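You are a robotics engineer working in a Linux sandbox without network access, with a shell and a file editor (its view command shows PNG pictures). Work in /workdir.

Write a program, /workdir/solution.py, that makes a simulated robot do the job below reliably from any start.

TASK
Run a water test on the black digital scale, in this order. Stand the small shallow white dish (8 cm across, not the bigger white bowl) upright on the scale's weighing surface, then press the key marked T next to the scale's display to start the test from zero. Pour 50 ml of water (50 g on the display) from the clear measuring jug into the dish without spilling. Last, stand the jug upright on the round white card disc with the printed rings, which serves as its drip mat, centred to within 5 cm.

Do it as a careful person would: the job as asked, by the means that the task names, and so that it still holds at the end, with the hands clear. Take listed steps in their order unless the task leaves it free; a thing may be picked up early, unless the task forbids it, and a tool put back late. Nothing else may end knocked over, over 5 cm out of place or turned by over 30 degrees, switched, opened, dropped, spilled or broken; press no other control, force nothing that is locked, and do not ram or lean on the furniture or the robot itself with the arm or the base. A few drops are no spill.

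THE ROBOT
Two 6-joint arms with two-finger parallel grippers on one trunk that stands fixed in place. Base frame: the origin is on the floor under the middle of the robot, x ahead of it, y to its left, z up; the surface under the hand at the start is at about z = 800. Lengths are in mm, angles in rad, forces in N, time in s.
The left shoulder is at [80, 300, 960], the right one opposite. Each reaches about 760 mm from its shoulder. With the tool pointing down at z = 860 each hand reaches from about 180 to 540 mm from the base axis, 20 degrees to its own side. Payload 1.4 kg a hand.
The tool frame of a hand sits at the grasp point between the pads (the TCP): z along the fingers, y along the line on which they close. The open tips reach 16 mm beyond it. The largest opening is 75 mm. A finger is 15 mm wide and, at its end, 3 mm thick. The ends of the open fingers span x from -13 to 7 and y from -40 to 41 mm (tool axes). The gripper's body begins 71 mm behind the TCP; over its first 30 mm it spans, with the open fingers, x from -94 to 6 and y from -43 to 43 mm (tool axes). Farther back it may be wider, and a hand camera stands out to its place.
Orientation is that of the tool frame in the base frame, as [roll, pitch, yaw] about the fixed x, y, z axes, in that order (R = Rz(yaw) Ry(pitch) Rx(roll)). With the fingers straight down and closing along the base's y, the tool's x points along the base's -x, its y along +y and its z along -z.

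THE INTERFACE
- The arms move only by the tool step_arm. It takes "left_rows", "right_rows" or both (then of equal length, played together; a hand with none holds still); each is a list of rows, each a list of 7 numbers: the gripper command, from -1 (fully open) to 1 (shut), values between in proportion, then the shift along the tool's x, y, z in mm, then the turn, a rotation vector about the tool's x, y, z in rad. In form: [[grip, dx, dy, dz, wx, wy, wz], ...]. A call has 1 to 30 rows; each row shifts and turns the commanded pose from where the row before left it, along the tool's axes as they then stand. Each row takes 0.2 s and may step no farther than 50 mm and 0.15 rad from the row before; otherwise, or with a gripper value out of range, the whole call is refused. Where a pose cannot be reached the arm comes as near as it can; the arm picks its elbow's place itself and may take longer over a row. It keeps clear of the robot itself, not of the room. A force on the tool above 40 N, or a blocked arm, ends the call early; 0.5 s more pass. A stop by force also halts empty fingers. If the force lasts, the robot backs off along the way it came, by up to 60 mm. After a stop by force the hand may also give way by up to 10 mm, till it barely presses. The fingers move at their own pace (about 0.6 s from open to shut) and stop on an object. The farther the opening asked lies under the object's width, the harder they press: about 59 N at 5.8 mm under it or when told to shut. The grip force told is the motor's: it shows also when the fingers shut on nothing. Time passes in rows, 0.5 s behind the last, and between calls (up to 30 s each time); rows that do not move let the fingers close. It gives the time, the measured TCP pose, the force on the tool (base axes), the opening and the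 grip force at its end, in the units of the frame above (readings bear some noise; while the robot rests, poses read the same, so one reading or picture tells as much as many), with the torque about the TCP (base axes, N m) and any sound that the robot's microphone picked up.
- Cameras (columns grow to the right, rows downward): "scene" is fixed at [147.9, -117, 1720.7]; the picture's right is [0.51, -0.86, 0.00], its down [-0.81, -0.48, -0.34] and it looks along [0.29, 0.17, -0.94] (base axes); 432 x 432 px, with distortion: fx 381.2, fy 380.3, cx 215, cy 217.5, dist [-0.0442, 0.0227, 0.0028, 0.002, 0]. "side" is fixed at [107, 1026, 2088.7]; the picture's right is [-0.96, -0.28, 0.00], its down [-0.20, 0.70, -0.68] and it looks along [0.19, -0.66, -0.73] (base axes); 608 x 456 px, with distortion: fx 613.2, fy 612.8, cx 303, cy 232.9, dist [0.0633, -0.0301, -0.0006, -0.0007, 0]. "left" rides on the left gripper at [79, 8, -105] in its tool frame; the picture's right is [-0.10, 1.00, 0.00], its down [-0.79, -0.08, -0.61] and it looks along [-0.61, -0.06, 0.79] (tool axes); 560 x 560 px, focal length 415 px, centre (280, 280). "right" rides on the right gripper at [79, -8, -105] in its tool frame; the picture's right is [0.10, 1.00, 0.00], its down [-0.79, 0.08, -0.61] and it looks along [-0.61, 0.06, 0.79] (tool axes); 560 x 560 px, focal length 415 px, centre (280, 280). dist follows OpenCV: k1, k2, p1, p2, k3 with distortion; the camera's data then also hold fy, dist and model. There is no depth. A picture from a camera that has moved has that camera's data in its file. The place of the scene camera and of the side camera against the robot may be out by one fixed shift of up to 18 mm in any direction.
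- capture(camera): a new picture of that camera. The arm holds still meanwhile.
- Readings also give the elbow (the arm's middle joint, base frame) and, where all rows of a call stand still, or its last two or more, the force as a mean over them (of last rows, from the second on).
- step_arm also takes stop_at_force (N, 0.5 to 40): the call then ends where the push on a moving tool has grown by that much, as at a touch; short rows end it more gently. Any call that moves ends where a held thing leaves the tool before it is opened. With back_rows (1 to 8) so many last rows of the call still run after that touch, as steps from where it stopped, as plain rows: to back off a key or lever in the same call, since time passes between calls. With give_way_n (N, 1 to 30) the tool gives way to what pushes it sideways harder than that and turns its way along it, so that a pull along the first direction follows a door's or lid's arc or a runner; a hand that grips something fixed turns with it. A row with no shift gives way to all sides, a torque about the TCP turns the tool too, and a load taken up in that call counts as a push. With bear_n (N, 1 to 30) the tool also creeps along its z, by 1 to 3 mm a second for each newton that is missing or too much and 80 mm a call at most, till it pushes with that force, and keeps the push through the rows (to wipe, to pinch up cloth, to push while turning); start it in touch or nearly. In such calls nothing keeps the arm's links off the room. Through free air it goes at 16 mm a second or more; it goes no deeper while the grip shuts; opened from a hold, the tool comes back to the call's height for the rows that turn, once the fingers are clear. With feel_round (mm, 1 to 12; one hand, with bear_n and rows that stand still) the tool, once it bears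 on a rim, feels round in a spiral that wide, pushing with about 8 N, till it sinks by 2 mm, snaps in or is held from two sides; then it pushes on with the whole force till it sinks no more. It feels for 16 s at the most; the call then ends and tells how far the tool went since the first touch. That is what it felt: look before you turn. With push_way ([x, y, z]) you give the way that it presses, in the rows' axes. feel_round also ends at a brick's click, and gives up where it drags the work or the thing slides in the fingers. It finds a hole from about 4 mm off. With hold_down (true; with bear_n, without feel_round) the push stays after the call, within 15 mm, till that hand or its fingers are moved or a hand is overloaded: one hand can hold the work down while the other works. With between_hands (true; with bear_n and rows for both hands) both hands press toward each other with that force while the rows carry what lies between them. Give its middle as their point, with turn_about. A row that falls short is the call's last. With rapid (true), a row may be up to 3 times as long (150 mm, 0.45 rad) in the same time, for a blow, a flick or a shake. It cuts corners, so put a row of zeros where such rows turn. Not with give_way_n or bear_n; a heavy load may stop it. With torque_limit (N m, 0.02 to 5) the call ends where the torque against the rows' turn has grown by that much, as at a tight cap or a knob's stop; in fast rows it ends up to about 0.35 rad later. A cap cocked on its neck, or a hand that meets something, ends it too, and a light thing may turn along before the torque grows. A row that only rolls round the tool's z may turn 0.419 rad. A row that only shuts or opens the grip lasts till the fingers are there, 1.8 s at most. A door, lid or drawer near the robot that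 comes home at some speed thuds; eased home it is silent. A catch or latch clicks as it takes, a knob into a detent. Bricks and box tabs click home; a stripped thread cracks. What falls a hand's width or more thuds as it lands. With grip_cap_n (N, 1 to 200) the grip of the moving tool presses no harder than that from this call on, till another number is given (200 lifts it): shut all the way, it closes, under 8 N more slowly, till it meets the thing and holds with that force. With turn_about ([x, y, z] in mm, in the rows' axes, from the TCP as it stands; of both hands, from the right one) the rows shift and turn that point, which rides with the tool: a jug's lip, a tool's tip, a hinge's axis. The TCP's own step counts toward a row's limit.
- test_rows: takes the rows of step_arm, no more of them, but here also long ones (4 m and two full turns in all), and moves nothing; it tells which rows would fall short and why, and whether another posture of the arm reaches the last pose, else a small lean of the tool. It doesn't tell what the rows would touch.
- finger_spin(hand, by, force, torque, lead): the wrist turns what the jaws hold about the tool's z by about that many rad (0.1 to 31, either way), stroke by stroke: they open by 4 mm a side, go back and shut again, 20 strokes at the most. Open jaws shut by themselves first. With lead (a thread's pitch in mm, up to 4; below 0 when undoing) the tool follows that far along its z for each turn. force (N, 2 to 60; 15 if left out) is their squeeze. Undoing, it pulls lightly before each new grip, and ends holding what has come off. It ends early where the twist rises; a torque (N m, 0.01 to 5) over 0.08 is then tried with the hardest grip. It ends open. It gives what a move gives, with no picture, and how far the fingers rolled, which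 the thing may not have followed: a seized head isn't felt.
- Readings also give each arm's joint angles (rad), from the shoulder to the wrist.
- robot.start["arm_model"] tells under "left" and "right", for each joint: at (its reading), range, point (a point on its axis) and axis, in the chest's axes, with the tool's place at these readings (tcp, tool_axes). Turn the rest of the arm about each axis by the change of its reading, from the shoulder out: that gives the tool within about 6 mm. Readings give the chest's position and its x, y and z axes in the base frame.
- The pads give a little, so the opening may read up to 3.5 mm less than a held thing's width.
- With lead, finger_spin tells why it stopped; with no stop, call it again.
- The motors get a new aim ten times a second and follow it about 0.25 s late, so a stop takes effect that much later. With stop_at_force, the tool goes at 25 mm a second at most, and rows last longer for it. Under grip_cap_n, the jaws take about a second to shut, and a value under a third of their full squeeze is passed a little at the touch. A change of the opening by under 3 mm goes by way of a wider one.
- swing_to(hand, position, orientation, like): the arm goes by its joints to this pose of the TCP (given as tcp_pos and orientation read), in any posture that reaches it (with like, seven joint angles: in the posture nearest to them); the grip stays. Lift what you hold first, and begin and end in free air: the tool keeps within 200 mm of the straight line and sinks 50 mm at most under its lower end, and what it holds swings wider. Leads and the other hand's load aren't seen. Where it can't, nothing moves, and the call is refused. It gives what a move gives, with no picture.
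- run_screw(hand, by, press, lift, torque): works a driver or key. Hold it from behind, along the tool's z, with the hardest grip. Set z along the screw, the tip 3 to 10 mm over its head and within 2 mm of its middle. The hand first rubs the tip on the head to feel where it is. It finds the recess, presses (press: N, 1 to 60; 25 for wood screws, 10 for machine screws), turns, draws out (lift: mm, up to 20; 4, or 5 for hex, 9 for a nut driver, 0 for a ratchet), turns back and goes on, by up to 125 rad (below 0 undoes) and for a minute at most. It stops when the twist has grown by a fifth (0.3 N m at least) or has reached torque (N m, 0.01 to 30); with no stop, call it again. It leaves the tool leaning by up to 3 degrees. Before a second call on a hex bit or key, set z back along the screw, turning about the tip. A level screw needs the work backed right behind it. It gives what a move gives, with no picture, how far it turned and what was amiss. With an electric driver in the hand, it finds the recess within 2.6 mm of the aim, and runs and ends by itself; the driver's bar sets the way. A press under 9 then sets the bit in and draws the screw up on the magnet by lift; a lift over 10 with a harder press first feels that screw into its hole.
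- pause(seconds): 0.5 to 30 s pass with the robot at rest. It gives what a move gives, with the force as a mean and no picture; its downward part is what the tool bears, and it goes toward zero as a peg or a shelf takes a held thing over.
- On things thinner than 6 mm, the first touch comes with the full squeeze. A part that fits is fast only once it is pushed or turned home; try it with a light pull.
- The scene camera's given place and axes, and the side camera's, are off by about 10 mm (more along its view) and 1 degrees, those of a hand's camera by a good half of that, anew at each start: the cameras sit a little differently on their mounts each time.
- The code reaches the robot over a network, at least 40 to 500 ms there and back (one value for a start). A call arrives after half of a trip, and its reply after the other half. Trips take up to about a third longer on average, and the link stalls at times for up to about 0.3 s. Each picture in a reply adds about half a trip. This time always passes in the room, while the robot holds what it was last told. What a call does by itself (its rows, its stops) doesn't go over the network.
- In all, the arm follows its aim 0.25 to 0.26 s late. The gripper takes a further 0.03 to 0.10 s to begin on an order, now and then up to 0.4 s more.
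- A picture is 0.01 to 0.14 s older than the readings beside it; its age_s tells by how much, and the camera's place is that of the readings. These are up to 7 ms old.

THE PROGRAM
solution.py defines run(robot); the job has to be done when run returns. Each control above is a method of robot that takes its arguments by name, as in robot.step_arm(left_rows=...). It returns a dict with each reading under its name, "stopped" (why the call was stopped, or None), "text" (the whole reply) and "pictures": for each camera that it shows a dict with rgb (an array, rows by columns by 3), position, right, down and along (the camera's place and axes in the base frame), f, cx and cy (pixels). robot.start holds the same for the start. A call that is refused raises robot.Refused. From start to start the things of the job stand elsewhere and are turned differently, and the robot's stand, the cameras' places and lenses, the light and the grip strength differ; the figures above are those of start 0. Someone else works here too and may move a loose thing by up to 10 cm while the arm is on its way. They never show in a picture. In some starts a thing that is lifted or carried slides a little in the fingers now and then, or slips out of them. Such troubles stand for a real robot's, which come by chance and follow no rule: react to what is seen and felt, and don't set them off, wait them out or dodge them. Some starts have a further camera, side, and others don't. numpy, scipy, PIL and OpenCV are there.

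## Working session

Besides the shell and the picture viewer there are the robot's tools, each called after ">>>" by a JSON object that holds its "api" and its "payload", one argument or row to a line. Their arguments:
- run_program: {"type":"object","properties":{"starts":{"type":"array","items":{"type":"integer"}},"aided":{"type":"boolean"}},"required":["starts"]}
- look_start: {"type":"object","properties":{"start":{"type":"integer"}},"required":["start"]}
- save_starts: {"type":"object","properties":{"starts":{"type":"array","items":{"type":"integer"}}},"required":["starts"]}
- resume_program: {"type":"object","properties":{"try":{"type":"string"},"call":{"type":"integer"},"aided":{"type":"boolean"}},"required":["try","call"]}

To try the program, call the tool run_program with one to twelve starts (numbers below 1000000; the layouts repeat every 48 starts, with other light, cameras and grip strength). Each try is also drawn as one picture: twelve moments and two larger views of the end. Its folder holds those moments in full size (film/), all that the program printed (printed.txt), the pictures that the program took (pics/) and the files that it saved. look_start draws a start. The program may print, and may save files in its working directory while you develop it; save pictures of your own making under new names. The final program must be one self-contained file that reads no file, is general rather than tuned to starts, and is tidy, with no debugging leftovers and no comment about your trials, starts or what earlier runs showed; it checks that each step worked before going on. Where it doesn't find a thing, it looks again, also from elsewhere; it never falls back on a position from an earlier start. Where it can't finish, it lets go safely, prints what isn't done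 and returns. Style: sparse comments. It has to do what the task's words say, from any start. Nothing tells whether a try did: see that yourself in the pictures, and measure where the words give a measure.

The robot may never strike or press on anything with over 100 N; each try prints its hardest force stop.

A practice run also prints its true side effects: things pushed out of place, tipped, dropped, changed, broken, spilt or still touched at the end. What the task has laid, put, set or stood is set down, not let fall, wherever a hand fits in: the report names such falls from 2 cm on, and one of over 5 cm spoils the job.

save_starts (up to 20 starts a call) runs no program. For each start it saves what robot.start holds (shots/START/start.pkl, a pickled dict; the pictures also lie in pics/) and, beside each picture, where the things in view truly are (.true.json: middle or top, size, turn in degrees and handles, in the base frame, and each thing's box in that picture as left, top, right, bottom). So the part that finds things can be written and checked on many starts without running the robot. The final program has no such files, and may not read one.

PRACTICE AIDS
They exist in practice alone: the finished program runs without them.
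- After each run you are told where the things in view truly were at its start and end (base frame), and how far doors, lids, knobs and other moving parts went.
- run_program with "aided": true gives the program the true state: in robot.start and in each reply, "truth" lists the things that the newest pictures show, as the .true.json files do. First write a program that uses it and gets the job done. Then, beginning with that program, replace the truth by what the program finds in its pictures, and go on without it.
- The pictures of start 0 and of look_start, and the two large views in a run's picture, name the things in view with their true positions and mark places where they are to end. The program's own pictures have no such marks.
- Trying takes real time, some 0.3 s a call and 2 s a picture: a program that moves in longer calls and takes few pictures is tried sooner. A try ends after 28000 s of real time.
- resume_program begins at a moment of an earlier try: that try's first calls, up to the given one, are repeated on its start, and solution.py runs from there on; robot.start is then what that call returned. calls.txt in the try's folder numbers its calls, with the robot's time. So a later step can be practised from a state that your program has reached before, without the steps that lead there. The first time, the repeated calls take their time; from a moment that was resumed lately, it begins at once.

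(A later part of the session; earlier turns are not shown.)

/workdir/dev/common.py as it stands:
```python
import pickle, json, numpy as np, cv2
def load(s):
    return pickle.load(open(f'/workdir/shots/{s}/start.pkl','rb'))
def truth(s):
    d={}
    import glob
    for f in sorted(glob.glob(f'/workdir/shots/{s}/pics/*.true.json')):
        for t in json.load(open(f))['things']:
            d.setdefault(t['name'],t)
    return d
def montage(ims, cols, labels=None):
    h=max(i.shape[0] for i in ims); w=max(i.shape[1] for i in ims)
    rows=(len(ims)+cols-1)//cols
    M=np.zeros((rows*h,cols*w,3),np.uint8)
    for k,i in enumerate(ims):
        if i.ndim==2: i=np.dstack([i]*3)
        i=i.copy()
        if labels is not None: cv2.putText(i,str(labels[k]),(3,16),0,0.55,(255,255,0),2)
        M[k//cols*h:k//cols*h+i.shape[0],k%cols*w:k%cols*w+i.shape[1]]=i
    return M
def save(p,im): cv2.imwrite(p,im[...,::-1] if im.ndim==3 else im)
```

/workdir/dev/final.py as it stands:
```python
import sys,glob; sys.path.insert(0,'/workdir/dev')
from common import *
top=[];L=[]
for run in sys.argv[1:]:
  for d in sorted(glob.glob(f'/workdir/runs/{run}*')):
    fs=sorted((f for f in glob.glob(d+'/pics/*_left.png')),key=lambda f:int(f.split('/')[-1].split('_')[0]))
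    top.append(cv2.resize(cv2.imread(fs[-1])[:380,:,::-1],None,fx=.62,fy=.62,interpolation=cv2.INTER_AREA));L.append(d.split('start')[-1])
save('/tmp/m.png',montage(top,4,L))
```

```bash
cd /workdir && cat dev/wet.py | head -60; ls -d runs/*_start{7214,8140,8189,8582}
```

```text
"wet spots on the pan: size, place against the dish, and the frame in which they appear"
import sys,glob,json,itertools,pickle; sys.path.insert(0,'/workdir/dev')
from common import *
from sol import *
from multiprocessing import Pool
from lipfit import view
def one(d):
    fs=sorted(glob.glob(d+'/pics/*.png'),key=lambda f:int(f.split('/')[-1].split('_')[0]))
    calls=[l.split() for l in open(d+'/calls.txt')]
    caps=[(float(c[1]),calls[i-1][3][0]=='s') for i,c in enumerate(calls) if c[3].startswith('capture')]
    T=dict(zip(fs[len(fs)-len(caps):],caps))
    key=lambda f:(f.split('_')[-1],tuple(np.round(np.array(json.load(open(f[:-4]+'.json')).get('position',[0,0,0]))/30)))
    g=max((list(v) for k,v in itertools.groupby(fs,key)),key=len)
    n=int(d.split('start')[-1]);c=truth(n%48)['kitchen scale pan']['top'];sc=Scale();dish=Dish()
    v=view(g[3]);hand='right' if 'left' in g[3].split('/')[-1] else 'left'
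    pose,score=sc.search([v],(c[0]-18,c[1]),(40,40),lambda t,x,y,yaw:shift(x,y,TABLE)@turn(Z,yaw))
    P=pose@shift(*Scale.PAN)@shift(*grid(range(-36,37,4),range(-36,37,4)))
    dp=P[np.argmax(dish.score([v],P,3,False))];dp,ds=dish.refine([v],dp,dish.slides)
    az=heading(origin(dp)-SHOULDER[hand])-SIDE[hand]*45
    base=shift(*origin(dp))@turn(Z,az)
    xx,yy=np.meshgrid(np.arange(-130,130.),np.arange(-100,100.));pts=apply(base,np.dstack([xx,yy,0*xx]).reshape(-1,3))
    ok=(sc.outline(apply(inv(pose),pts))<-5).reshape(xx.shape)
    m=np.zeros((560,560),np.uint8)
    cv2.fillConvexPoly(m,cv2.convexHull(np.int32(v.project(apply(dp,np.vstack([circle(44,31),circle(30,0)]))))),1)
    cv2.fillConvexPoly(m,cv2.convexHull(np.int32(v.project(apply(pose,Scale.WINDOW[:,0])))),1)
    m=cv2.dilate(m,np.ones((5,5),np.uint8));px=np.float32(v.project(pts)).reshape(*xx.shape,2)
    ok&=cv2.remap(m,px[...,0],px[...,1],0,borderValue=1)==0
    seq=[];I=[];p=pose
    for f in g:
        u=view(f);p=sc.refine([u],p,sc.slides,[(.7,.3)])[0];seq.append(sc.read(u,p))
        I.append(cv2.GaussianBlur(cv2.remap(u.rgb.mean(-1),px[...,0],px[...,1],1),(0,0),1))
    I=np.array(I);k0=next((i for i,s in enumerate(seq) if s),1)
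    first=np.median(I[max(k0-6,0):k0-1],0);last=np.median(I[-3:],0);lvl=np.median(first[ok])
    wet=ok&(last-first>6)&(last<lvl+55)&(first<lvl+25)
    wet=cv2.morphologyEx(np.uint8(wet),cv2.MORPH_OPEN,np.ones((3,3),np.uint8))>0
    rel=(I-first)/np.maximum(last-first,1)
    on=len(I)-np.cumprod(rel[::-1]>.45,0).sum(0)
    area=lambda k,s:int((wet&(on==k)&(xx*s>0)).sum())
    out=[]
    for k in range(max(k0-1,0),len(g)):
        a,b=area(k,1),area(k,-1)
        out.append(('|' if T[g[k]][1] else '')+str(seq[k])+(f'<F{a}>' if a>25 else '')+(f'<B{b}>' if b>25 else ''))
    im=np.uint8(np.clip(np.dstack([last]*3)*1.6,0,255));e=wet&~(cv2.erode(np.uint8(wet),np.ones((3,3),np.uint8))>0);im[e]=(255,0,0)
    return n,f"{n} F{int((wet&(xx>0)).sum())} B{int((wet&(xx<=0)).sum())} dt {np.median(np.diff([T[f][0] for f in g[k0:]])):.1f}: "+' '.join(out),im
if __name__=='__main__':
    ds=sorted(sum((glob.glob(f'/workdir/runs/{r}*') for r in sys.argv[1:]),[]))
    with Pool(2) as p: R=p.map(one,ds)
    for r in R: print(r[1])
    save('/tmp/m.png',montage([r[2] for r in R],7,[r[0] for r in R]))
runs/075_start7214
runs/077_start8140
runs/077_start8189
runs/079_start8582
```

```bash
cd /workdir && cat dev/simdose.py | head -150
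```

```text
"toy check of the dosing logic"
import sol,numpy as np,sys,math
from sol import *
def trial(seed,dose):
    r=np.random.default_rng(seed);trip=r.uniform(.04,.5)+.02;onset=r.uniform(51,55);k=r.uniform(.8,1.2);gpd=r.uniform(17,23)
    class S: t=0;tilt=38;goal=38;g=0;cmd=[];hist=[0.];slow=0;peak=0;w=0;v=0
    def adv(dt):
        end=S.t+dt
        while S.t<end:
            S.t+=.02
            while S.cmd and S.cmd[0][0]<=S.t-.15: S.goal=S.cmd.pop(0)[1]
            d=(S.goal-S.tilt)*.2;S.tilt+=d
            S.w+=d*6;S.v+=(-270*S.w-2*S.v)*.02;S.w+=S.v*.02
            h=gpd*(S.tilt-onset)-S.g+S.w;q=max(k*(h/10)**1.5,.8) if h>0 else 0;S.g+=q*.02;S.hist.append(S.g);S.slow+=.02*q*(q<3.8)*(.4+S.g/80);S.peak=max(S.peak,q)
    def half(): adv(trip/2*(1+r.exponential(.2))+(r.random()<.03)*r.uniform(0,.3))
    class A:
        reply={'clock':0};last=0;off=0
    def tip(*t):
        half()
        for x in t:
            if x!=A.last: A.off=r.normal(0,.17)*(2.2 if r.random()<.1 else 1);A.last=x
            S.cmd.append((S.t+.1,x+A.off));adv(.2)
        adv(.5);A.reply={'clock':S.t};half()
    class J(sol.Job):
        def __init__(j): j.pourer=A;j.grams,j.dry_tilt,j.cycles=0,40,[]
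        def weigh(j,*a):
            half();g=round(S.hist[max(len(S.hist)-1-int((.3+r.uniform(.01,.14))/.02),0)]+r.normal(0,.25));half();half() if r.random()<.6 else 0;adv(.03);return max(g,0)
    j=J();n=0
    for _ in range(3):
        if j.grams<48: dose(j,tip);adv(2);j.grams=j.weigh();n+=1
    return trip,j.grams,n,S.slow,S.peak
def report(dose,N=1500,tag=''):
    R=np.array([trial(s,dose) for s in range(N)])
    for lo,hi in((0,.2),(.2,.35),(.35,.6)):
        a=R[(R[:,0]>lo)&(R[:,0]<=hi)];print(tag,lo,np.percentile(a[:,1],[5,50,95,99,100]),'>53',(a[:,1]>53).mean().round(3),'topups',(a[:,2]>1).mean().round(2),'slow g',np.percentile(a[:,3],[50,95]).round(1),a[:,3].mean().round(1),'peak',np.percentile(a[:,4],[50,95]).round(1))
def variant(cap=48,end=24,margin=10,look=.5,step=7,prior=.043,early=0,span=.8):
    def dose(self,tip):
        arm, tilt, start = self.pourer, self.dry_tilt, self.grams
        pace = 1.0 if start < 25 else 0.5
        tip(tilt - 2, tilt - 1, tilt)
        while self.grams < start + 2:
            tilt, clock = tilt + pace, arm.reply["clock"]
            tip(tilt)
            self.cycles.append(arm.reply["clock"] - clock)
            self.grams = self.weigh(start - 2, start + 40)
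        period = max(0.6 * (np.median(self.cycles) - 0.7), 0.1)
        lag, needed = 0.7 + period+early, 1 + int(np.ceil(span / period))
        head, readings = 22 * pace, [self.grams];guess=head+self.grams
        for _ in range(300):
            self.dry_tilt, missing = tilt - 3, TARGET - self.grams
            wait = draining_time(head, missing) - lag
            if wait < period:
                return tip(*[tilt] * round(max(wait, 0) / 0.2), tilt - 3, tilt - 6)
            wanted = min(missing + end, cap)
            while wanted > missing + 8 and draining_time(wanted + margin, missing) < lag + 1 + max(period,look): wanted -= 1
            if len(readings) >= needed and head < wanted - step:
                tilt += (wanted - head) / GRAMS_A_DEGREE
                tip(tilt)
                guess, readings = wanted + self.grams, []
            self.grams = self.weigh(self.grams - 2, self.grams + 40)
            head, readings = guess - self.grams, readings[2 - 2 * needed:] + [self.grams]
            if len(readings) >= 2:
                times=period * np.arange(len(readings));spread=len(times)*np.var(times)
                rate = max(np.polyfit(times, readings, 1)[0], 0)
                head += (10 * rate ** (2 / 3) - (readings[-1] - readings[0]) / 2-head)*spread/(spread+prior)
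    return dose
if __name__=='__main__':
    for a in sys.argv[1:]:
        report(sol.Job.dose if a=='now' else eval(f'variant({a})'),tag=a)
```

```bash
cd /workdir && timeout 500 python3 dev/wet.py 075_start7214 077_start8140 077_start8189 079_start8582
```

```text
7214 F26 B831 dt 0.4: |0 |7 10 13 |22 25 28 31 33 35<B55> 36 39 40 42 44 45 47<B99> |49<B623> 49 49
8140 F545 B18 dt 0.7: |0 |2 4 6 |16 20 23<F69> |36<F427> 41 |53 53 53
8189 F701 B42 dt 0.3: |0 |9<F53> 12 15 17 |25 27 29 31 33 35 37<F48> 39<F65> 40<F37> 41<F91> 43<F203> 44 45<F75> 46 47 |51<F52> 51 51
8582 F843 B0 dt 0.2: |0 |2 3 4 5 7 8 |13 14 16 17 19 20 |27 29 32 33 35 36<F92> 38 39<F66> 41<F47> 42<F111> 43<F78> 44 45 |49<F344> 49 49<F46>
```

>>> {"api": "run_program", "payload": {
  "starts": [9024,9073,9122,9171]
}}

```text
start 9024: the program ran to its end; ended at 276 s after 205 calls; force stops 0; side effects: none; picture: runs/090_start9024/film.png
truly, at the start (base frame, mm): dip dish middle [378.0, 207.0, 815.0], turned 29.0 degrees; kitchen scale pan top [658.0, 40.0, 818.0], turned -90.0 degrees; kitchen scale tare button middle [554.0, -15.0, 819.0], slid to -0.0 (shut 0.0, open 2.0); measuring jug middle [438.0, -217.0, 872.0], turned -68.0 degrees; braiding disc middle [618.0, -185.0, 801.0], turned 141.0 degrees; spray bottle middle [405.0, 525.0, 935.0], turned -180.0 degrees; gift box lid middle [645.0, 255.0, 824.0], turned -86.0 degrees; gift box middle [645.0, 255.0, 815.0], turned -86.0 degrees; sponge middle [515.0, 525.0, 816.0]; spray bottle trigger middle [442.0, 525.0, 1025.0], turned to -0.0 degrees (shut 0.0, open 20.0); silver bangle middle [645.0, 430.0, 804.0], turned -90.0 degrees; steel bench block middle [645.0, -570.0, 810.0], turned -85.0 degrees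; bead bowl middle [795.0, -410.0, 826.0], turned -90.0 degrees; eye pin middle [793.0, -204.0, 801.0], turned -87.0 degrees; resin pendant middle [713.0, 373.0, 803.0], turned -30.0 degrees; eye pin bag middle [818.0, -208.0, 801.0], turned -90.0 degrees
truly, at the end (base frame, mm): dip dish middle [658.0, 38.0, 833.0], turned 1.0 degrees; kitchen scale pan top [658.0, 40.0, 818.0], turned -90.0 degrees; kitchen scale tare button middle [554.0, -15.0, 819.0], slid to -0.0 (shut 0.0, open 2.0); measuring jug middle [614.0, -191.0, 874.0], turned -117.0 degrees; braiding disc middle [618.0, -185.0, 801.0], turned 141.0 degrees; spray bottle trigger middle [442.0, 525.0, 1025.0], turned to -0.0 degrees (shut 0.0, open 20.0); spray bottle middle [405.0, 525.0, 935.0], turned -180.0 degrees
truly, parts that move: kitchen scale tare button slides from 0 (shut) to 2 (open) mm: -0 at the start, -0 to 1.4 on the way, -0 at the end; spray bottle trigger turns from 0 (shut) to 20 (open) degrees: -0 at the start, -0 to -0 on the way, -0 at the end; eye pin bag zip turns from 0 (shut) to 80 (open) degrees: -0 at the start, -0 to -0 on the way, -0 at the end; earring hook turns from 0 (shut) to 80 (open) degrees: 0 at the start, 0 to 0 on the way, 0 at the end; dark bracelet first link turns from 0 (shut) to 100 (open) degrees: 0 at the start, 0 to 0 on the way, 0 at the end; tweezer leg turns from 0 (shut) to 8 (open) degrees: -0 at the start, -0 to -0 on the way, -0 at the end; dark bracelet last link turns from 0 (shut) to 100 (open) degrees: -0 at the start, -0 to -0 on the way, -0 at the end; green bag zip turns from 0 (shut) to 80 (open) degrees: -0 at the start, -0 to -0 on the way, -0 at the end
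the display shows 50 g
done

start 9073: the program ran to its end; ended at 494 s after 287 calls; force stops 0; side effects: none; picture: runs/090_start9073/film.png
truly, at the start (base frame, mm): dip dish middle [405.0, 281.0, 815.0], turned -5.0 degrees; kitchen scale pan top [658.0, 90.0, 818.0], turned -90.0 degrees; kitchen scale tare button middle [554.0, 35.0, 819.0], slid to -0.0 (shut 0.0, open 2.0); measuring jug middle [479.0, -221.0, 872.0], turned 59.0 degrees; braiding disc middle [719.0, -103.0, 801.0], turned 177.0 degrees; gift box lid middle [645.0, 305.0, 824.0], turned -86.0 degrees; gift box middle [645.0, 305.0, 815.0], turned -86.0 degrees; spray bottle middle [405.0, 575.0, 935.0], turned -180.0 degrees; sponge middle [515.0, 575.0, 816.0]; spray bottle trigger middle [442.0, 575.0, 1025.0], turned to -0.0 degrees (shut 0.0, open 20.0); silver bangle middle [645.0, 480.0, 804.0], turned -90.0 degrees; kitchen scale middle [640.0, 90.0, 809.0], turned -90.0 degrees; resin pendant middle [713.0, 423.0, 803.0], turned -30.0 degrees; copper wire reel middle [740.0, 335.0, 810.0], turned -90.0 degrees; silver ring middle [715.0, 480.0, 803.0], turned -90.0 degrees; chasing hammer middle [373.0, -747.0, 812.0], turned 88.0 degrees
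truly, at the end (base frame, mm): dip dish middle [640.0, 79.0, 833.0], turned -48.0 degrees; kitchen scale pan top [658.0, 90.0, 818.0], turned -90.0 degrees; kitchen scale tare button middle [554.0, 35.0, 819.0], slid to -0.0 (shut 0.0, open 2.0); measuring jug middle [714.0, -110.0, 874.0], turned -112.0 degrees; braiding disc middle [719.0, -103.0, 801.0], turned 177.0 degrees; spray bottle trigger middle [442.0, 575.0, 1025.0], turned to -0.0 degrees (shut 0.0, open 20.0); spray bottle middle [405.0, 575.0, 935.0], turned -180.0 degrees
truly, parts that move: kitchen scale tare button slides from 0 (shut) to 2 (open) mm: -0 at the start, -0 to 1.7 on the way, -0 at the end; spray bottle trigger turns from 0 (shut) to 20 (open) degrees: -0 at the start, -0 to -0 on the way, -0 at the end; tweezer leg turns from 0 (shut) to 8 (open) degrees: -0 at the start, -0 to -0 on the way, -0 at the end; amber bracelet first link turns from 0 (shut) to 100 (open) degrees: -0 at the start, -0 to -0 on the way, -0 at the end; amber bracelet second link turns from 0 (shut) to 100 (open) degrees: -0 at the start, -0 to -0 on the way, -0 at the end; head pin bag zip turns from 0 (shut) to 80 (open) degrees: -0 at the start, -0 to -0 on the way, -0 at the end; eye pin bag zip turns from 0 (shut) to 80 (open) degrees: -0 at the start, -0 to -0 on the way, -0 at the end; dark bracelet last link turns from 0 (shut) to 100 (open) degrees: -0 at the start, -0 to -0 on the way, -0 at the end
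the display shows 50 g
done

start 9122: the program ran to its end; ended at 400 s after 275 calls; force stops 0; side effects: none; picture: runs/090_start9122/film.png
truly, at the start (base frame, mm): dip dish middle [471.0, 299.0, 815.0], turned -52.0 degrees; kitchen scale pan top [608.0, 90.0, 818.0], turned -90.0 degrees; kitchen scale tare button middle [504.0, 35.0, 819.0], slid to -0.0 (shut 0.0, open 2.0); measuring jug middle [363.0, -81.0, 872.0], turned 126.0 degrees; braiding disc middle [582.0, -212.0, 801.0], turned -45.0 degrees; gift box lid middle [595.0, 305.0, 824.0], turned -86.0 degrees; gift box middle [595.0, 305.0, 815.0], turned -86.0 degrees; spray bottle middle [355.0, 575.0, 935.0], turned -180.0 degrees; silver bangle middle [595.0, 480.0, 804.0], turned -90.0 degrees; sponge middle [465.0, 575.0, 816.0]; kitchen scale middle [590.0, 90.0, 809.0], turned -90.0 degrees; resin pendant middle [663.0, 423.0, 803.0], turned -30.0 degrees; copper wire reel middle [690.0, 335.0, 810.0], turned -90.0 degrees; spray bottle trigger middle [392.0, 575.0, 1025.0], turned to -0.0 degrees (shut 0.0, open 20.0); steel bench block middle [595.0, -520.0, 810.0], turned -85.0 degrees; bead bowl middle [745.0, -360.0, 826.0], turned -90.0 degrees
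truly, at the end (base frame, mm): dip dish middle [606.0, 87.0, 833.0], turned -71.0 degrees; kitchen scale pan top [608.0, 90.0, 818.0], turned -90.0 degrees; kitchen scale tare button middle [504.0, 35.0, 819.0], slid to -0.0 (shut 0.0, open 2.0); measuring jug middle [578.0, -217.0, 874.0], turned -110.0 degrees; braiding disc middle [582.0, -212.0, 801.0], turned -45.0 degrees; spray bottle trigger middle [392.0, 575.0, 1025.0], turned to -0.0 degrees (shut 0.0, open 20.0); spray bottle middle [355.0, 575.0, 935.0], turned -180.0 degrees
truly, parts that move: kitchen scale tare button slides from 0 (shut) to 2 (open) mm: -0 at the start, -0 to 1.8 on the way, -0 at the end; spray bottle trigger turns from 0 (shut) to 20 (open) degrees: -0 at the start, -0 to -0 on the way, -0 at the end; tweezer leg turns from 0 (shut) to 8 (open) degrees: -0 at the start, -0 to -0 on the way, -0 at the end; eye pin bag zip turns from 0 (shut) to 80 (open) degrees: -0 at the start, -0 to -0 on the way, -0 at the end; head pin bag zip turns from 0 (shut) to 80 (open) degrees: -0 at the start, -0 to -0 on the way, -0 at the end; dark bracelet last link turns from 0 (shut) to 100 (open) degrees: -0 at the start, -0 to -0 on the way, -0 at the end; green bag zip turns from 0 (shut) to 80 (open) degrees: -0 at the start, -0 to -0 on the way, -0 at the end; earring hook turns from 0 (shut) to 80 (open) degrees: 0 at the start, 0 to 0 on the way, 0 at the end
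the left arm was stopped: stopped in row 14 (left hand): the held thing left the tool; the commanded pose is now the measured one
the display shows 51 g
done

start 9171: the program ran to its end; ended at 380 s after 214 calls; force stops 0; side effects: none; picture: runs/090_start9171/film.png
truly, at the start (base frame, mm): dip dish middle [462.0, 248.0, 815.0], turned -167.0 degrees; kitchen scale pan top [608.0, 40.0, 818.0], turned -90.0 degrees; kitchen scale tare button middle [504.0, -15.0, 819.0], slid to -0.0 (shut 0.0, open 2.0); measuring jug middle [356.0, -132.0, 872.0], turned -98.0 degrees; braiding disc middle [496.0, -250.0, 801.0], turned -31.0 degrees; gift box lid middle [595.0, 255.0, 824.0], turned -86.0 degrees; gift box middle [595.0, 255.0, 815.0], turned -86.0 degrees; spray bottle middle [355.0, 525.0, 935.0], turned -180.0 degrees; sponge middle [465.0, 525.0, 816.0]; copper wire reel middle [690.0, 285.0, 810.0], turned -90.0 degrees; kitchen scale middle [590.0, 40.0, 809.0], turned -90.0 degrees; steel bench block middle [595.0, -570.0, 810.0], turned -85.0 degrees; bead bowl middle [745.0, -410.0, 826.0], turned -90.0 degrees; eye pin bag middle [768.0, -208.0, 801.0], turned -90.0 degrees; crimp bead packet middle [745.0, -146.0, 802.0], turned -90.0 degrees; copper blank middle [665.0, -575.0, 801.0], turned -90.0 degrees
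truly, at the end (base frame, mm): dip dish middle [609.0, 40.0, 833.0], turned 169.0 degrees; kitchen scale pan top [608.0, 40.0, 818.0], turned -90.0 degrees; kitchen scale tare button middle [504.0, -15.0, 819.0], slid to -0.0 (shut 0.0, open 2.0); measuring jug middle [491.0, -257.0, 874.0], turned -83.0 degrees; braiding disc middle [496.0, -250.0, 801.0], turned -31.0 degrees; spray bottle middle [355.0, 525.0, 935.0], turned -180.0 degrees; sponge middle [465.0, 525.0, 816.0]
truly, parts that move: kitchen scale tare button slides from 0 (shut) to 2 (open) mm: -0 at the start, -0 to 0.8 on the way, -0 at the end; eye pin bag zip turns from 0 (shut) to 80 (open) degrees: -0 at the start, -0 to -0 on the way, -0 at the end; spray bottle trigger turns from 0 (shut) to 20 (open) degrees: -0 at the start, -0 to -0 on the way, -0 at the end; tweezer leg turns from 0 (shut) to 8 (open) degrees: -0 at the start, -0 to -0 on the way, -0 at the end; curing lamp key slides from 0 (shut) to 2 (open) mm: -0 at the start, -0 to -0 on the way, -0 at the end; dark bracelet last link turns from 0 (shut) to 100 (open) degrees: -0 at the start, -0 to -0 on the way, -0 at the end; earring hook turns from 0 (shut) to 80 (open) degrees: 0 at the start, 0 to 0 on the way, 0 at the end; amber bracelet second link turns from 0 (shut) to 100 (open) degrees: -0 at the start, -0 to -0 on the way, -0 at the end
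the display shows 51 g
done
```

```bash
cd /workdir && python3 dev/final.py 090 && cp /tmp/m.png /tmp/f90.png; timeout 500 python3 dev/wet.py 090
```

```text
9024 F3 B31 dt 0.2: |0 |8 9 10 11 11 13 |17 19 22 23 24 26 27 29 30 31 32 33 35 36 37 38 39 40 41 42 43 44 44 45 46 46 47 |50 50 50
9073 F0 B0 dt 0.4: |0 |7 9 11 |21 26 29 32 34 36 38 40 42 43 45 46 48 |50 50 50
9122 F0 B0 dt 0.2: |0 |10 12 14 14 16 18 |24 27 28 30 32 32 34 35 36 37 38 40 41 42 43 44 45 45 46 |51 51 51
9171 F18 B0 dt 0.6: |0 |2 3 4 |15 21 26 30 34 37 40 42 44 46 |51 51 51
```

View /tmp/f90.png

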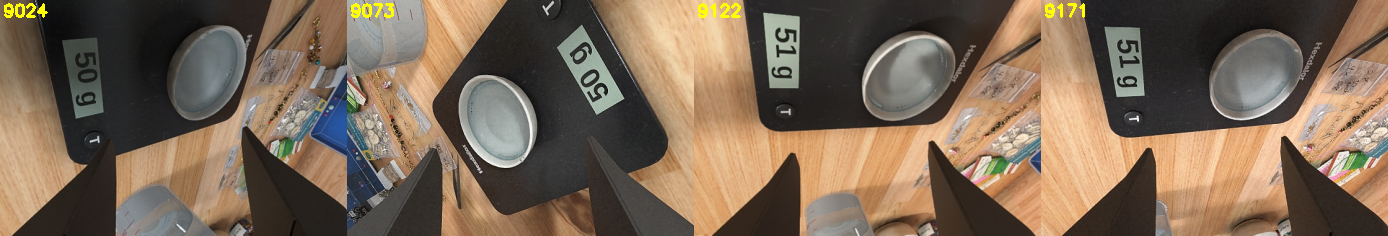

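>>> {"api": "run_program", "payload": {
  "starts": [9220,9269,9318,9367]
}}

```text
start 9220: the program ran to its end; ended at 422 s after 267 calls; force stops 0; side effects: none; picture: runs/091_start9220/film.png
truly, at the start (base frame, mm): dip dish middle [442.0, 139.0, 815.0], turned 120.0 degrees; kitchen scale pan top [658.0, 40.0, 818.0], turned -90.0 degrees; kitchen scale tare button middle [554.0, -15.0, 819.0], slid to -0.0 (shut 0.0, open 2.0); measuring jug middle [415.0, -113.0, 872.0], turned 113.0 degrees; braiding disc middle [622.0, -121.0, 801.0], turned -90.0 degrees; spray bottle middle [405.0, 525.0, 935.0], turned -180.0 degrees; gift box lid middle [645.0, 255.0, 824.0], turned -86.0 degrees; sponge middle [515.0, 525.0, 816.0]; gift box middle [645.0, 255.0, 815.0], turned -86.0 degrees; spray bottle trigger middle [442.0, 525.0, 1025.0], turned to -0.0 degrees (shut 0.0, open 20.0); silver bangle middle [645.0, 430.0, 804.0], turned -90.0 degrees; resin pendant middle [713.0, 373.0, 803.0], turned -30.0 degrees; copper wire reel middle [740.0, 285.0, 810.0], turned -90.0 degrees; silver ring middle [715.0, 430.0, 803.0], turned -90.0 degrees; kitchen scale middle [640.0, 40.0, 809.0], turned -90.0 degrees; steel bench block middle [645.0, -570.0, 810.0], turned -85.0 degrees
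truly, at the end (base frame, mm): dip dish middle [662.0, 41.0, 833.0], turned 103.0 degrees; kitchen scale pan top [658.0, 40.0, 818.0], turned -90.0 degrees; kitchen scale tare button middle [554.0, -15.0, 819.0], slid to -0.0 (shut 0.0, open 2.0); measuring jug middle [618.0, -136.0, 874.0], turned -112.0 degrees; braiding disc middle [622.0, -121.0, 801.0], turned -90.0 degrees; spray bottle trigger middle [442.0, 525.0, 1025.0], turned to -0.0 degrees (shut 0.0, open 20.0); spray bottle middle [405.0, 525.0, 935.0], turned -180.0 degrees
truly, parts that move: kitchen scale tare button slides from 0 (shut) to 2 (open) mm: -0 at the start, -0 to 1.4 on the way, -0 at the end; spray bottle trigger turns from 0 (shut) to 20 (open) degrees: -0 at the start, -0 to -0 on the way, -0 at the end; tweezer leg turns from 0 (shut) to 8 (open) degrees: -0 at the start, -0 to -0 on the way, -0 at the end; head pin bag zip turns from 0 (shut) to 80 (open) degrees: -0 at the start, -0 to -0 on the way, -0 at the end; amber bracelet first link turns from 0 (shut) to 100 (open) degrees: -0 at the start, -0 to -0 on the way, -0 at the end; amber bracelet second link turns from 0 (shut) to 100 (open) degrees: -0 at the start, -0 to -0 on the way, -0 at the end; dark bracelet last link turns from 0 (shut) to 100 (open) degrees: -0 at the start, -0 to -0 on the way, -0 at the end; green bag zip turns from 0 (shut) to 80 (open) degrees: -0 at the start, -0 to -0 on the way, -0 at the end
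the display shows 50 g
done

start 9269: the program ran to its end; ended at 301 s after 224 calls; force stops 0; side effects: none; picture: runs/091_start9269/film.png
truly, at the start (base frame, mm): dip dish middle [414.0, 382.0, 815.0], turned -54.0 degrees; kitchen scale pan top [608.0, 140.0, 818.0], turned -90.0 degrees; kitchen scale tare button middle [504.0, 85.0, 819.0], slid to -0.0 (shut 0.0, open 2.0); measuring jug middle [387.0, -136.0, 872.0], turned -2.0 degrees; braiding disc middle [543.0, -207.0, 801.0], turned 5.0 degrees; gift box lid middle [595.0, 355.0, 824.0], turned -86.0 degrees; gift box middle [595.0, 355.0, 815.0], turned -86.0 degrees; kitchen scale middle [590.0, 140.0, 809.0], turned -90.0 degrees; steel bench block middle [595.0, -470.0, 810.0], turned -85.0 degrees; silver bangle middle [595.0, 530.0, 804.0], turned -90.0 degrees; copper wire reel middle [690.0, 385.0, 810.0], turned -90.0 degrees; spray bottle middle [355.0, 625.0, 935.0], turned -180.0 degrees; copper blank middle [665.0, -475.0, 801.0], turned -90.0 degrees; sponge middle [465.0, 625.0, 816.0]; rubber stamp middle [590.0, -580.0, 839.0], turned -10.0 degrees; order card middle [435.0, -635.0, 800.0], turned -87.0 degrees
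truly, at the end (base frame, mm): dip dish middle [613.0, 136.0, 833.0], turned -97.0 degrees; kitchen scale pan top [608.0, 140.0, 818.0], turned -90.0 degrees; kitchen scale tare button middle [504.0, 85.0, 819.0], slid to -0.0 (shut 0.0, open 2.0); measuring jug middle [539.0, -211.0, 874.0], turned -107.0 degrees; braiding disc middle [543.0, -207.0, 801.0], turned 5.0 degrees; spray bottle middle [355.0, 625.0, 935.0], turned -180.0 degrees; chasing hammer middle [323.0, -697.0, 812.0], turned 88.0 degrees
truly, parts that move: kitchen scale tare button slides from 0 (shut) to 2 (open) mm: -0 at the start, -0 to 1.9 on the way, -0 at the end; spray bottle trigger turns from 0 (shut) to 20 (open) degrees: -0 at the start, -0 to -0 on the way, -0 at the end; tweezer leg turns from 0 (shut) to 8 (open) degrees: -0 at the start, -0 to -0 on the way, -0 at the end; green bag zip turns from 0 (shut) to 80 (open) degrees: -0 at the start, -0 to -0 on the way, -0 at the end; eye pin bag zip turns from 0 (shut) to 80 (open) degrees: -0 at the start, -0 to -0 on the way, -0 at the end; dark bracelet last link turns from 0 (shut) to 100 (open) degrees: -0 at the start, -0 to -0 on the way, -0 at the end; amber bracelet first link turns from 0 (shut) to 100 (open) degrees: -0 at the start, -0 to -0 on the way, -0 at the end; amber bracelet second link turns from 0 (shut) to 100 (open) degrees: -0 at the start, -0 to -0 on the way, -0 at the end
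the dish is not where it was
the display shows 50 g
done

start 9318: the program ran to its end; ended at 355 s after 227 calls; force stops 0; side effects: none; picture: runs/091_start9318/film.png
truly, at the start (base frame, mm): dip dish middle [427.0, 280.0, 815.0], turned 72.0 degrees; kitchen scale pan top [658.0, 40.0, 818.0], turned -90.0 degrees; kitchen scale tare button middle [554.0, -15.0, 819.0], slid to -0.0 (shut 0.0, open 2.0); measuring jug middle [559.0, -350.0, 872.0], turned -19.0 degrees; braiding disc middle [721.0, -276.0, 801.0], turned 85.0 degrees; spray bottle middle [405.0, 525.0, 935.0], turned -180.0 degrees; gift box lid middle [645.0, 255.0, 824.0], turned -86.0 degrees; gift box middle [645.0, 255.0, 815.0], turned -86.0 degrees; sponge middle [515.0, 525.0, 816.0]; spray bottle trigger middle [442.0, 525.0, 1025.0], turned to -0.0 degrees (shut 0.0, open 20.0); silver bangle middle [645.0, 430.0, 804.0], turned -90.0 degrees; resin pendant middle [713.0, 373.0, 803.0], turned -30.0 degrees; copper wire reel middle [740.0, 285.0, 810.0], turned -90.0 degrees; silver ring middle [715.0, 430.0, 803.0], turned -90.0 degrees; kitchen scale middle [640.0, 40.0, 809.0], turned -90.0 degrees; steel bench block middle [645.0, -570.0, 810.0], turned -85.0 degrees
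truly, at the end (base frame, mm): dip dish middle [651.0, 45.0, 833.0], turned 50.0 degrees; kitchen scale pan top [658.0, 40.0, 818.0], turned -90.0 degrees; kitchen scale tare button middle [554.0, -15.0, 819.0], slid to -0.0 (shut 0.0, open 2.0); measuring jug middle [709.0, -282.0, 874.0], turned -138.0 degrees; braiding disc middle [721.0, -276.0, 801.0], turned 85.0 degrees; spray bottle trigger middle [442.0, 525.0, 1025.0], turned to -0.0 degrees (shut 0.0, open 20.0); spray bottle middle [405.0, 525.0, 935.0], turned -180.0 degrees
truly, parts that move: kitchen scale tare button slides from 0 (shut) to 2 (open) mm: -0 at the start, -0 to 1 on the way, -0 at the end; spray bottle trigger turns from 0 (shut) to 20 (open) degrees: -0 at the start, -0 to -0 on the way, -0 at the end; eye pin bag zip turns from 0 (shut) to 80 (open) degrees: -0 at the start, -0 to -0 on the way, -0 at the end; tweezer leg turns from 0 (shut) to 8 (open) degrees: -0 at the start, -0 to -0 on the way, -0 at the end; amber bracelet second link turns from 0 (shut) to 100 (open) degrees: -0 at the start, -0 to -0 on the way, -0 at the end; press lever turns from -60 (shut) to 2 (open) degrees: -60 at the start, -60 to -60 on the way, -60 at the end; green bag zip turns from 0 (shut) to 80 (open) degrees: -0 at the start, -0 to -0 on the way, -0 at the end; dark bracelet last link turns from 0 (shut) to 100 (open) degrees: -0 at the start, -0 to -0 on the way, -0 at the end
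the display shows 50 g
done

start 9367: the program ran to its end; ended at 379 s after 222 calls; force stops 0; side effects: none; picture: runs/091_start9367/film.png
truly, at the start (base frame, mm): dip dish middle [519.0, 234.0, 815.0], turned -76.0 degrees; kitchen scale pan top [708.0, -10.0, 818.0], turned -90.0 degrees; kitchen scale tare button middle [604.0, -65.0, 819.0], slid to -0.0 (shut 0.0, open 2.0); measuring jug middle [500.0, -213.0, 872.0], turned 159.0 degrees; braiding disc middle [755.0, -266.0, 801.0], turned 81.0 degrees; spray bottle middle [455.0, 475.0, 935.0], turned -180.0 degrees; spray bottle trigger middle [492.0, 475.0, 1025.0], turned to -0.0 degrees (shut 0.0, open 20.0); sponge middle [565.0, 475.0, 816.0]; gift box lid middle [695.0, 205.0, 824.0], turned -86.0 degrees; silver bangle middle [695.0, 380.0, 804.0], turned -90.0 degrees; gift box middle [695.0, 205.0, 815.0], turned -86.0 degrees; resin pendant middle [763.0, 323.0, 803.0], turned -30.0 degrees; silver ring middle [765.0, 380.0, 803.0], turned -90.0 degrees; copper wire reel middle [790.0, 235.0, 810.0], turned -90.0 degrees; kitchen scale middle [690.0, -10.0, 809.0], turned -90.0 degrees
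truly, at the end (base frame, mm): dip dish middle [694.0, -19.0, 833.0], turned -109.0 degrees; kitchen scale pan top [708.0, -10.0, 818.0], turned -90.0 degrees; kitchen scale tare button middle [604.0, -65.0, 819.0], slid to -0.0 (shut 0.0, open 2.0); measuring jug middle [754.0, -276.0, 874.0], turned -111.0 degrees; braiding disc middle [755.0, -266.0, 801.0], turned 81.0 degrees; spray bottle trigger middle [492.0, 475.0, 1025.0], turned to -0.0 degrees (shut 0.0, open 20.0); spray bottle middle [455.0, 475.0, 935.0], turned -180.0 degrees
truly, parts that move: kitchen scale tare button slides from 0 (shut) to 2 (open) mm: -0 at the start, -0 to 0.7 on the way, -0 at the end; spray bottle trigger turns from 0 (shut) to 20 (open) degrees: -0 at the start, -0 to -0 on the way, -0 at the end; tweezer leg turns from 0 (shut) to 8 (open) degrees: -0 at the start, -0 to -0 on the way, -0 at the end; amber bracelet second link turns from 0 (shut) to 100 (open) degrees: -0 at the start, -0 to -0 on the way, -0 at the end; head pin bag zip turns from 0 (shut) to 80 (open) degrees: -0 at the start, -0 to -0 on the way, -0 at the end; green bag zip turns from 0 (shut) to 80 (open) degrees: -0 at the start, -0 to -0 on the way, -0 at the end; eye pin bag zip turns from 0 (shut) to 80 (open) degrees: -0 at the start, -0 to -0 on the way, -0 at the end; dark bracelet last link turns from 0 (shut) to 100 (open) degrees: -0 at the start, -0 to -0 on the way, -0 at the end
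the display shows 50 g
done
```

```bash
cd /workdir && python3 dev/final.py 091 && cp /tmp/m.png /tmp/f91.png; timeout 500 python3 dev/wet.py 091
```

```text
9220 F0 B0 dt 0.3: |0 |9 9 11 12 13 |21 26 28 31 33 36 38 40 41 43 44 |50 50 50
9269 F15 B91 dt 0.2: |0 |2 5 6 7 9 10 |15 16 18 20 20 21 |26 28 31 31 33 34 35 36 37 38 39 40 41 42 43 44 44 45 46 46 47 |50<B64> 50 50
9318 F18 B97 dt 0.3: |0 |4 7 9 11 |18 19 21 22 |29 33 34 37 38 40 42 43 44 45 47 |50 50 50
9367 F22 B0 dt 0.4: |0 |2 3 4 5 |14 18 25 28 30 33 35 37 39 41 43 44 46 |50 50 50
```

View /tmp/f91.png

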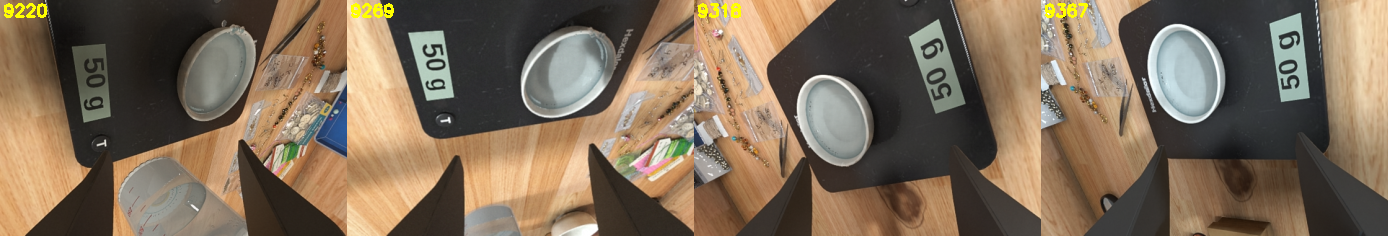

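>>> {"api": "run_program", "payload": {
  "starts": [9416,9465,9514,9563]
}}

```text
start 9416: the program ran to its end; ended at 307 s after 227 calls; force stops 0; side effects: none; picture: runs/092_start9416/film.png
truly, at the start (base frame, mm): dip dish middle [460.0, 309.0, 815.0], turned 71.0 degrees; kitchen scale pan top [608.0, 90.0, 818.0], turned -90.0 degrees; kitchen scale tare button middle [504.0, 35.0, 819.0], slid to -0.0 (shut 0.0, open 2.0); measuring jug middle [486.0, -174.0, 872.0], turned -88.0 degrees; braiding disc middle [614.0, -281.0, 801.0], turned 105.0 degrees; gift box lid middle [595.0, 305.0, 824.0], turned -86.0 degrees; gift box middle [595.0, 305.0, 815.0], turned -86.0 degrees; spray bottle middle [355.0, 575.0, 935.0], turned -180.0 degrees; silver bangle middle [595.0, 480.0, 804.0], turned -90.0 degrees; sponge middle [465.0, 575.0, 816.0]; kitchen scale middle [590.0, 90.0, 809.0], turned -90.0 degrees; resin pendant middle [663.0, 423.0, 803.0], turned -30.0 degrees; copper wire reel middle [690.0, 335.0, 810.0], turned -90.0 degrees; spray bottle trigger middle [392.0, 575.0, 1025.0], turned to -0.0 degrees (shut 0.0, open 20.0); silver ring middle [665.0, 480.0, 803.0], turned -90.0 degrees; steel bench block middle [595.0, -520.0, 810.0], turned -85.0 degrees
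truly, at the end (base frame, mm): dip dish middle [611.0, 88.0, 833.0], turned 46.0 degrees; kitchen scale pan top [608.0, 90.0, 818.0], turned -90.0 degrees; kitchen scale tare button middle [504.0, 35.0, 819.0], slid to -0.0 (shut 0.0, open 2.0); measuring jug middle [610.0, -297.0, 874.0], turned -109.0 degrees; braiding disc middle [614.0, -281.0, 801.0], turned 105.0 degrees; spray bottle trigger middle [392.0, 575.0, 1025.0], turned to -0.0 degrees (shut 0.0, open 20.0); spray bottle middle [355.0, 575.0, 935.0], turned -180.0 degrees
truly, parts that move: kitchen scale tare button slides from 0 (shut) to 2 (open) mm: -0 at the start, -0 to 1.1 on the way, -0 at the end; spray bottle trigger turns from 0 (shut) to 20 (open) degrees: -0 at the start, -0 to -0 on the way, -0 at the end; tweezer leg turns from 0 (shut) to 8 (open) degrees: -0 at the start, -0 to -0 on the way, -0 at the end; dark bracelet last link turns from 0 (shut) to 100 (open) degrees: -0 at the start, -0 to -0 on the way, -0 at the end; eye pin bag zip turns from 0 (shut) to 80 (open) degrees: -0 at the start, -0 to -0 on the way, -0 at the end; green bag zip turns from 0 (shut) to 80 (open) degrees: -0 at the start, -0 to -0 on the way, -0 at the end; earring hook turns from 0 (shut) to 80 (open) degrees: 0 at the start, 0 to 0 on the way, 0 at the end; press lever turns from -60 (shut) to 2 (open) degrees: -60 at the start, -60 to -60 on the way, -60 at the end
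the display shows 50 g
done

start 9465: the program ran to its end; ended at 351 s after 186 calls; force stops 0; side effects: none; picture: runs/092_start9465/film.png
truly, at the start (base frame, mm): dip dish middle [396.0, 162.0, 815.0], turned -157.0 degrees; kitchen scale pan top [608.0, 90.0, 818.0], turned -90.0 degrees; kitchen scale tare button middle [504.0, 35.0, 819.0], slid to -0.0 (shut 0.0, open 2.0); measuring jug middle [432.0, -307.0, 872.0], turned -50.0 degrees; braiding disc middle [563.0, -108.0, 801.0], turned 149.0 degrees; gift box lid middle [595.0, 305.0, 824.0], turned -86.0 degrees; gift box middle [595.0, 305.0, 815.0], turned -86.0 degrees; eye pin middle [739.0, -144.0, 801.0], turned -90.0 degrees; eye pin middle [741.0, -148.0, 801.0], turned -88.0 degrees; eye pin middle [743.0, -154.0, 801.0], turned -87.0 degrees; silver bangle middle [595.0, 480.0, 804.0], turned -90.0 degrees; crimp bead packet middle [745.0, -96.0, 802.0], turned -90.0 degrees; eye pin bag middle [768.0, -158.0, 801.0], turned -90.0 degrees; kitchen scale middle [590.0, 90.0, 809.0], turned -90.0 degrees; copper wire reel middle [690.0, 335.0, 810.0], turned -90.0 degrees; bead bowl middle [745.0, -360.0, 826.0], turned -90.0 degrees
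truly, at the end (base frame, mm): dip dish middle [608.0, 88.0, 833.0], turned -160.0 degrees; kitchen scale pan top [608.0, 90.0, 818.0], turned -90.0 degrees; kitchen scale tare button middle [504.0, 35.0, 819.0], slid to -0.0 (shut 0.0, open 2.0); measuring jug middle [561.0, -114.0, 874.0], turned -105.0 degrees; braiding disc middle [563.0, -108.0, 801.0], turned 149.0 degrees
truly, parts that move: kitchen scale tare button slides from 0 (shut) to 2 (open) mm: -0 at the start, -0 to 1.5 on the way, -0 at the end; eye pin bag zip turns from 0 (shut) to 80 (open) degrees: -0 at the start, -0 to -0 on the way, -0 at the end; dark bracelet last link turns from 0 (shut) to 100 (open) degrees: -0 at the start, -0 to -0 on the way, -0 at the end; tweezer leg turns from 0 (shut) to 8 (open) degrees: -0 at the start, -0 to -0 on the way, -0 at the end; earring hook turns from 0 (shut) to 80 (open) degrees: 0 at the start, 0 to 0 on the way, 0 at the end; amber bracelet first link turns from 0 (shut) to 100 (open) degrees: -0 at the start, -0 to -0 on the way, -0 at the end; amber bracelet second link turns from 0 (shut) to 100 (open) degrees: -0 at the start, -0 to -0 on the way, -0 at the end; green bag zip turns from 0 (shut) to 80 (open) degrees: -0 at the start, -0 to -0 on the way, -0 at the end
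the display shows 50 g
done

start 9514: the program ran to its end; ended at 319 s after 193 calls; force stops 0; side effects: none; picture: runs/092_start9514/film.png
truly, at the start (base frame, mm): dip dish middle [456.0, 262.0, 815.0], turned 26.0 degrees; kitchen scale pan top [658.0, 40.0, 818.0], turned -90.0 degrees; kitchen scale tare button middle [554.0, -15.0, 819.0], slid to -0.0 (shut 0.0, open 2.0); measuring jug middle [514.0, -364.0, 872.0], turned -118.0 degrees; braiding disc middle [698.0, -135.0, 801.0], turned -57.0 degrees; spray bottle middle [405.0, 525.0, 935.0], turned -180.0 degrees; gift box lid middle [645.0, 255.0, 824.0], turned -86.0 degrees; gift box middle [645.0, 255.0, 815.0], turned -86.0 degrees; sponge middle [515.0, 525.0, 816.0]; spray bottle trigger middle [442.0, 525.0, 1025.0], turned to -0.0 degrees (shut 0.0, open 20.0); silver bangle middle [645.0, 430.0, 804.0], turned -90.0 degrees; resin pendant middle [713.0, 373.0, 803.0], turned -30.0 degrees; copper wire reel middle [740.0, 285.0, 810.0], turned -90.0 degrees; silver ring middle [715.0, 430.0, 803.0], turned -90.0 degrees; kitchen scale middle [640.0, 40.0, 809.0], turned -90.0 degrees; steel bench block middle [645.0, -570.0, 810.0], turned -85.0 degrees
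truly, at the end (base frame, mm): dip dish middle [655.0, 39.0, 833.0], turned -8.0 degrees; kitchen scale pan top [658.0, 40.0, 818.0], turned -90.0 degrees; kitchen scale tare button middle [554.0, -15.0, 819.0], slid to -0.0 (shut 0.0, open 2.0); measuring jug middle [692.0, -142.0, 874.0], turned -115.0 degrees; braiding disc middle [698.0, -135.0, 801.0], turned -57.0 degrees; spray bottle trigger middle [442.0, 525.0, 1025.0], turned to -0.0 degrees (shut 0.0, open 20.0); spray bottle middle [405.0, 525.0, 935.0], turned -180.0 degrees
truly, parts that move: kitchen scale tare button slides from 0 (shut) to 2 (open) mm: -0 at the start, -0 to 0.8 on the way, -0 at the end; spray bottle trigger turns from 0 (shut) to 20 (open) degrees: -0 at the start, -0 to -0 on the way, -0 at the end; eye pin bag zip turns from 0 (shut) to 80 (open) degrees: -0 at the start, -0 to -0 on the way, -0 at the end; tweezer leg turns from 0 (shut) to 8 (open) degrees: -0 at the start, -0 to -0 on the way, -0 at the end; head pin bag zip turns from 0 (shut) to 80 (open) degrees: -0 at the start, -0 to -0 on the way, -0 at the end; amber bracelet first link turns from 0 (shut) to 100 (open) degrees: -0 at the start, -0 to -0 on the way, -0 at the end; amber bracelet second link turns from 0 (shut) to 100 (open) degrees: -0 at the start, -0 to -0 on the way, -0 at the end; dark bracelet last link turns from 0 (shut) to 100 (open) degrees: -0 at the start, -0 to -0 on the way, -0 at the end
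the display shows 50 g
done

start 9563: the program ran to its end; ended at 369 s after 223 calls; force stops 0; side effects: none; picture: runs/092_start9563/film.png
truly, at the start (base frame, mm): dip dish middle [388.0, 248.0, 815.0], turned -114.0 degrees; kitchen scale pan top [608.0, 90.0, 818.0], turned -90.0 degrees; kitchen scale tare button middle [504.0, 35.0, 819.0], slid to -0.0 (shut 0.0, open 2.0); measuring jug middle [435.0, -162.0, 872.0], turned -136.0 degrees; braiding disc middle [644.0, -118.0, 801.0], turned 11.0 degrees; gift box lid middle [595.0, 305.0, 824.0], turned -86.0 degrees; gift box middle [595.0, 305.0, 815.0], turned -86.0 degrees; silver bangle middle [595.0, 480.0, 804.0], turned -90.0 degrees; spray bottle middle [355.0, 575.0, 935.0], turned -180.0 degrees; sponge middle [465.0, 575.0, 816.0]; kitchen scale middle [590.0, 90.0, 809.0], turned -90.0 degrees; resin pendant middle [663.0, 423.0, 803.0], turned -30.0 degrees; copper wire reel middle [690.0, 335.0, 810.0], turned -90.0 degrees; steel bench block middle [595.0, -520.0, 810.0], turned -85.0 degrees; spray bottle trigger middle [392.0, 575.0, 1025.0], turned to -0.0 degrees (shut 0.0, open 20.0); silver ring middle [665.0, 480.0, 803.0], turned -90.0 degrees
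truly, at the end (base frame, mm): dip dish middle [608.0, 86.0, 833.0], turned -127.0 degrees; kitchen scale pan top [608.0, 90.0, 818.0], turned -90.0 degrees; kitchen scale tare button middle [504.0, 35.0, 819.0], slid to -0.0 (shut 0.0, open 2.0); measuring jug middle [639.0, -124.0, 874.0], turned -101.0 degrees; braiding disc middle [644.0, -118.0, 801.0], turned 11.0 degrees; spray bottle trigger middle [392.0, 575.0, 1025.0], turned to -0.0 degrees (shut 0.0, open 20.0); spray bottle middle [355.0, 575.0, 935.0], turned -180.0 degrees
truly, parts that move: kitchen scale tare button slides from 0 (shut) to 2 (open) mm: -0 at the start, -0 to 1.7 on the way, -0 at the end; spray bottle trigger turns from 0 (shut) to 20 (open) degrees: -0 at the start, -0 to -0 on the way, -0 at the end; tweezer leg turns from 0 (shut) to 8 (open) degrees: -0 at the start, -0 to -0 on the way, -0 at the end; eye pin bag zip turns from 0 (shut) to 80 (open) degrees: -0 at the start, -0 to -0 on the way, -0 at the end; dark bracelet last link turns from 0 (shut) to 100 (open) degrees: -0 at the start, -0 to -0 on the way, -0 at the end; head pin bag zip turns from 0 (shut) to 80 (open) degrees: -0 at the start, -0 to -0 on the way, -0 at the end; amber bracelet first link turns from 0 (shut) to 100 (open) degrees: -0 at the start, -0 to -0 on the way, -0 at the end; amber bracelet second link turns from 0 (shut) to 100 (open) degrees: -0 at the start, -0 to -0 on the way, -0 at the end
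the display shows 48 g
done
```

```bash
cd /workdir && python3 dev/final.py 092 && cp /tmp/m.png /tmp/f92.png; timeout 500 python3 dev/wet.py 092
```

```text
9416 F110 B9 dt 0.2: |0 |2 4 5 7 8 9 |14 16 18 19 21 22 |28 29 31 31 33 33 34 35 36 36 37 38 39 40 41 41 42<F39> 43 44 44 45 45 46 47 47<F34> 48<F26> |50 50 50
9465 F0 B18 dt 0.7: |0 |7 8 9 |19 27 34 39 44 |50 50 50
9514 F0 B0 dt 0.3: |0 |5 8 9 11 |20 24 26 30 32 35 37 40 42 43 44 46 |50 50 50
9563 F213 B0 dt 0.4: |0 |4 7 10 12 |18 20 21 23<F190> |31 34 38 40 42 44 |48 48 48
```

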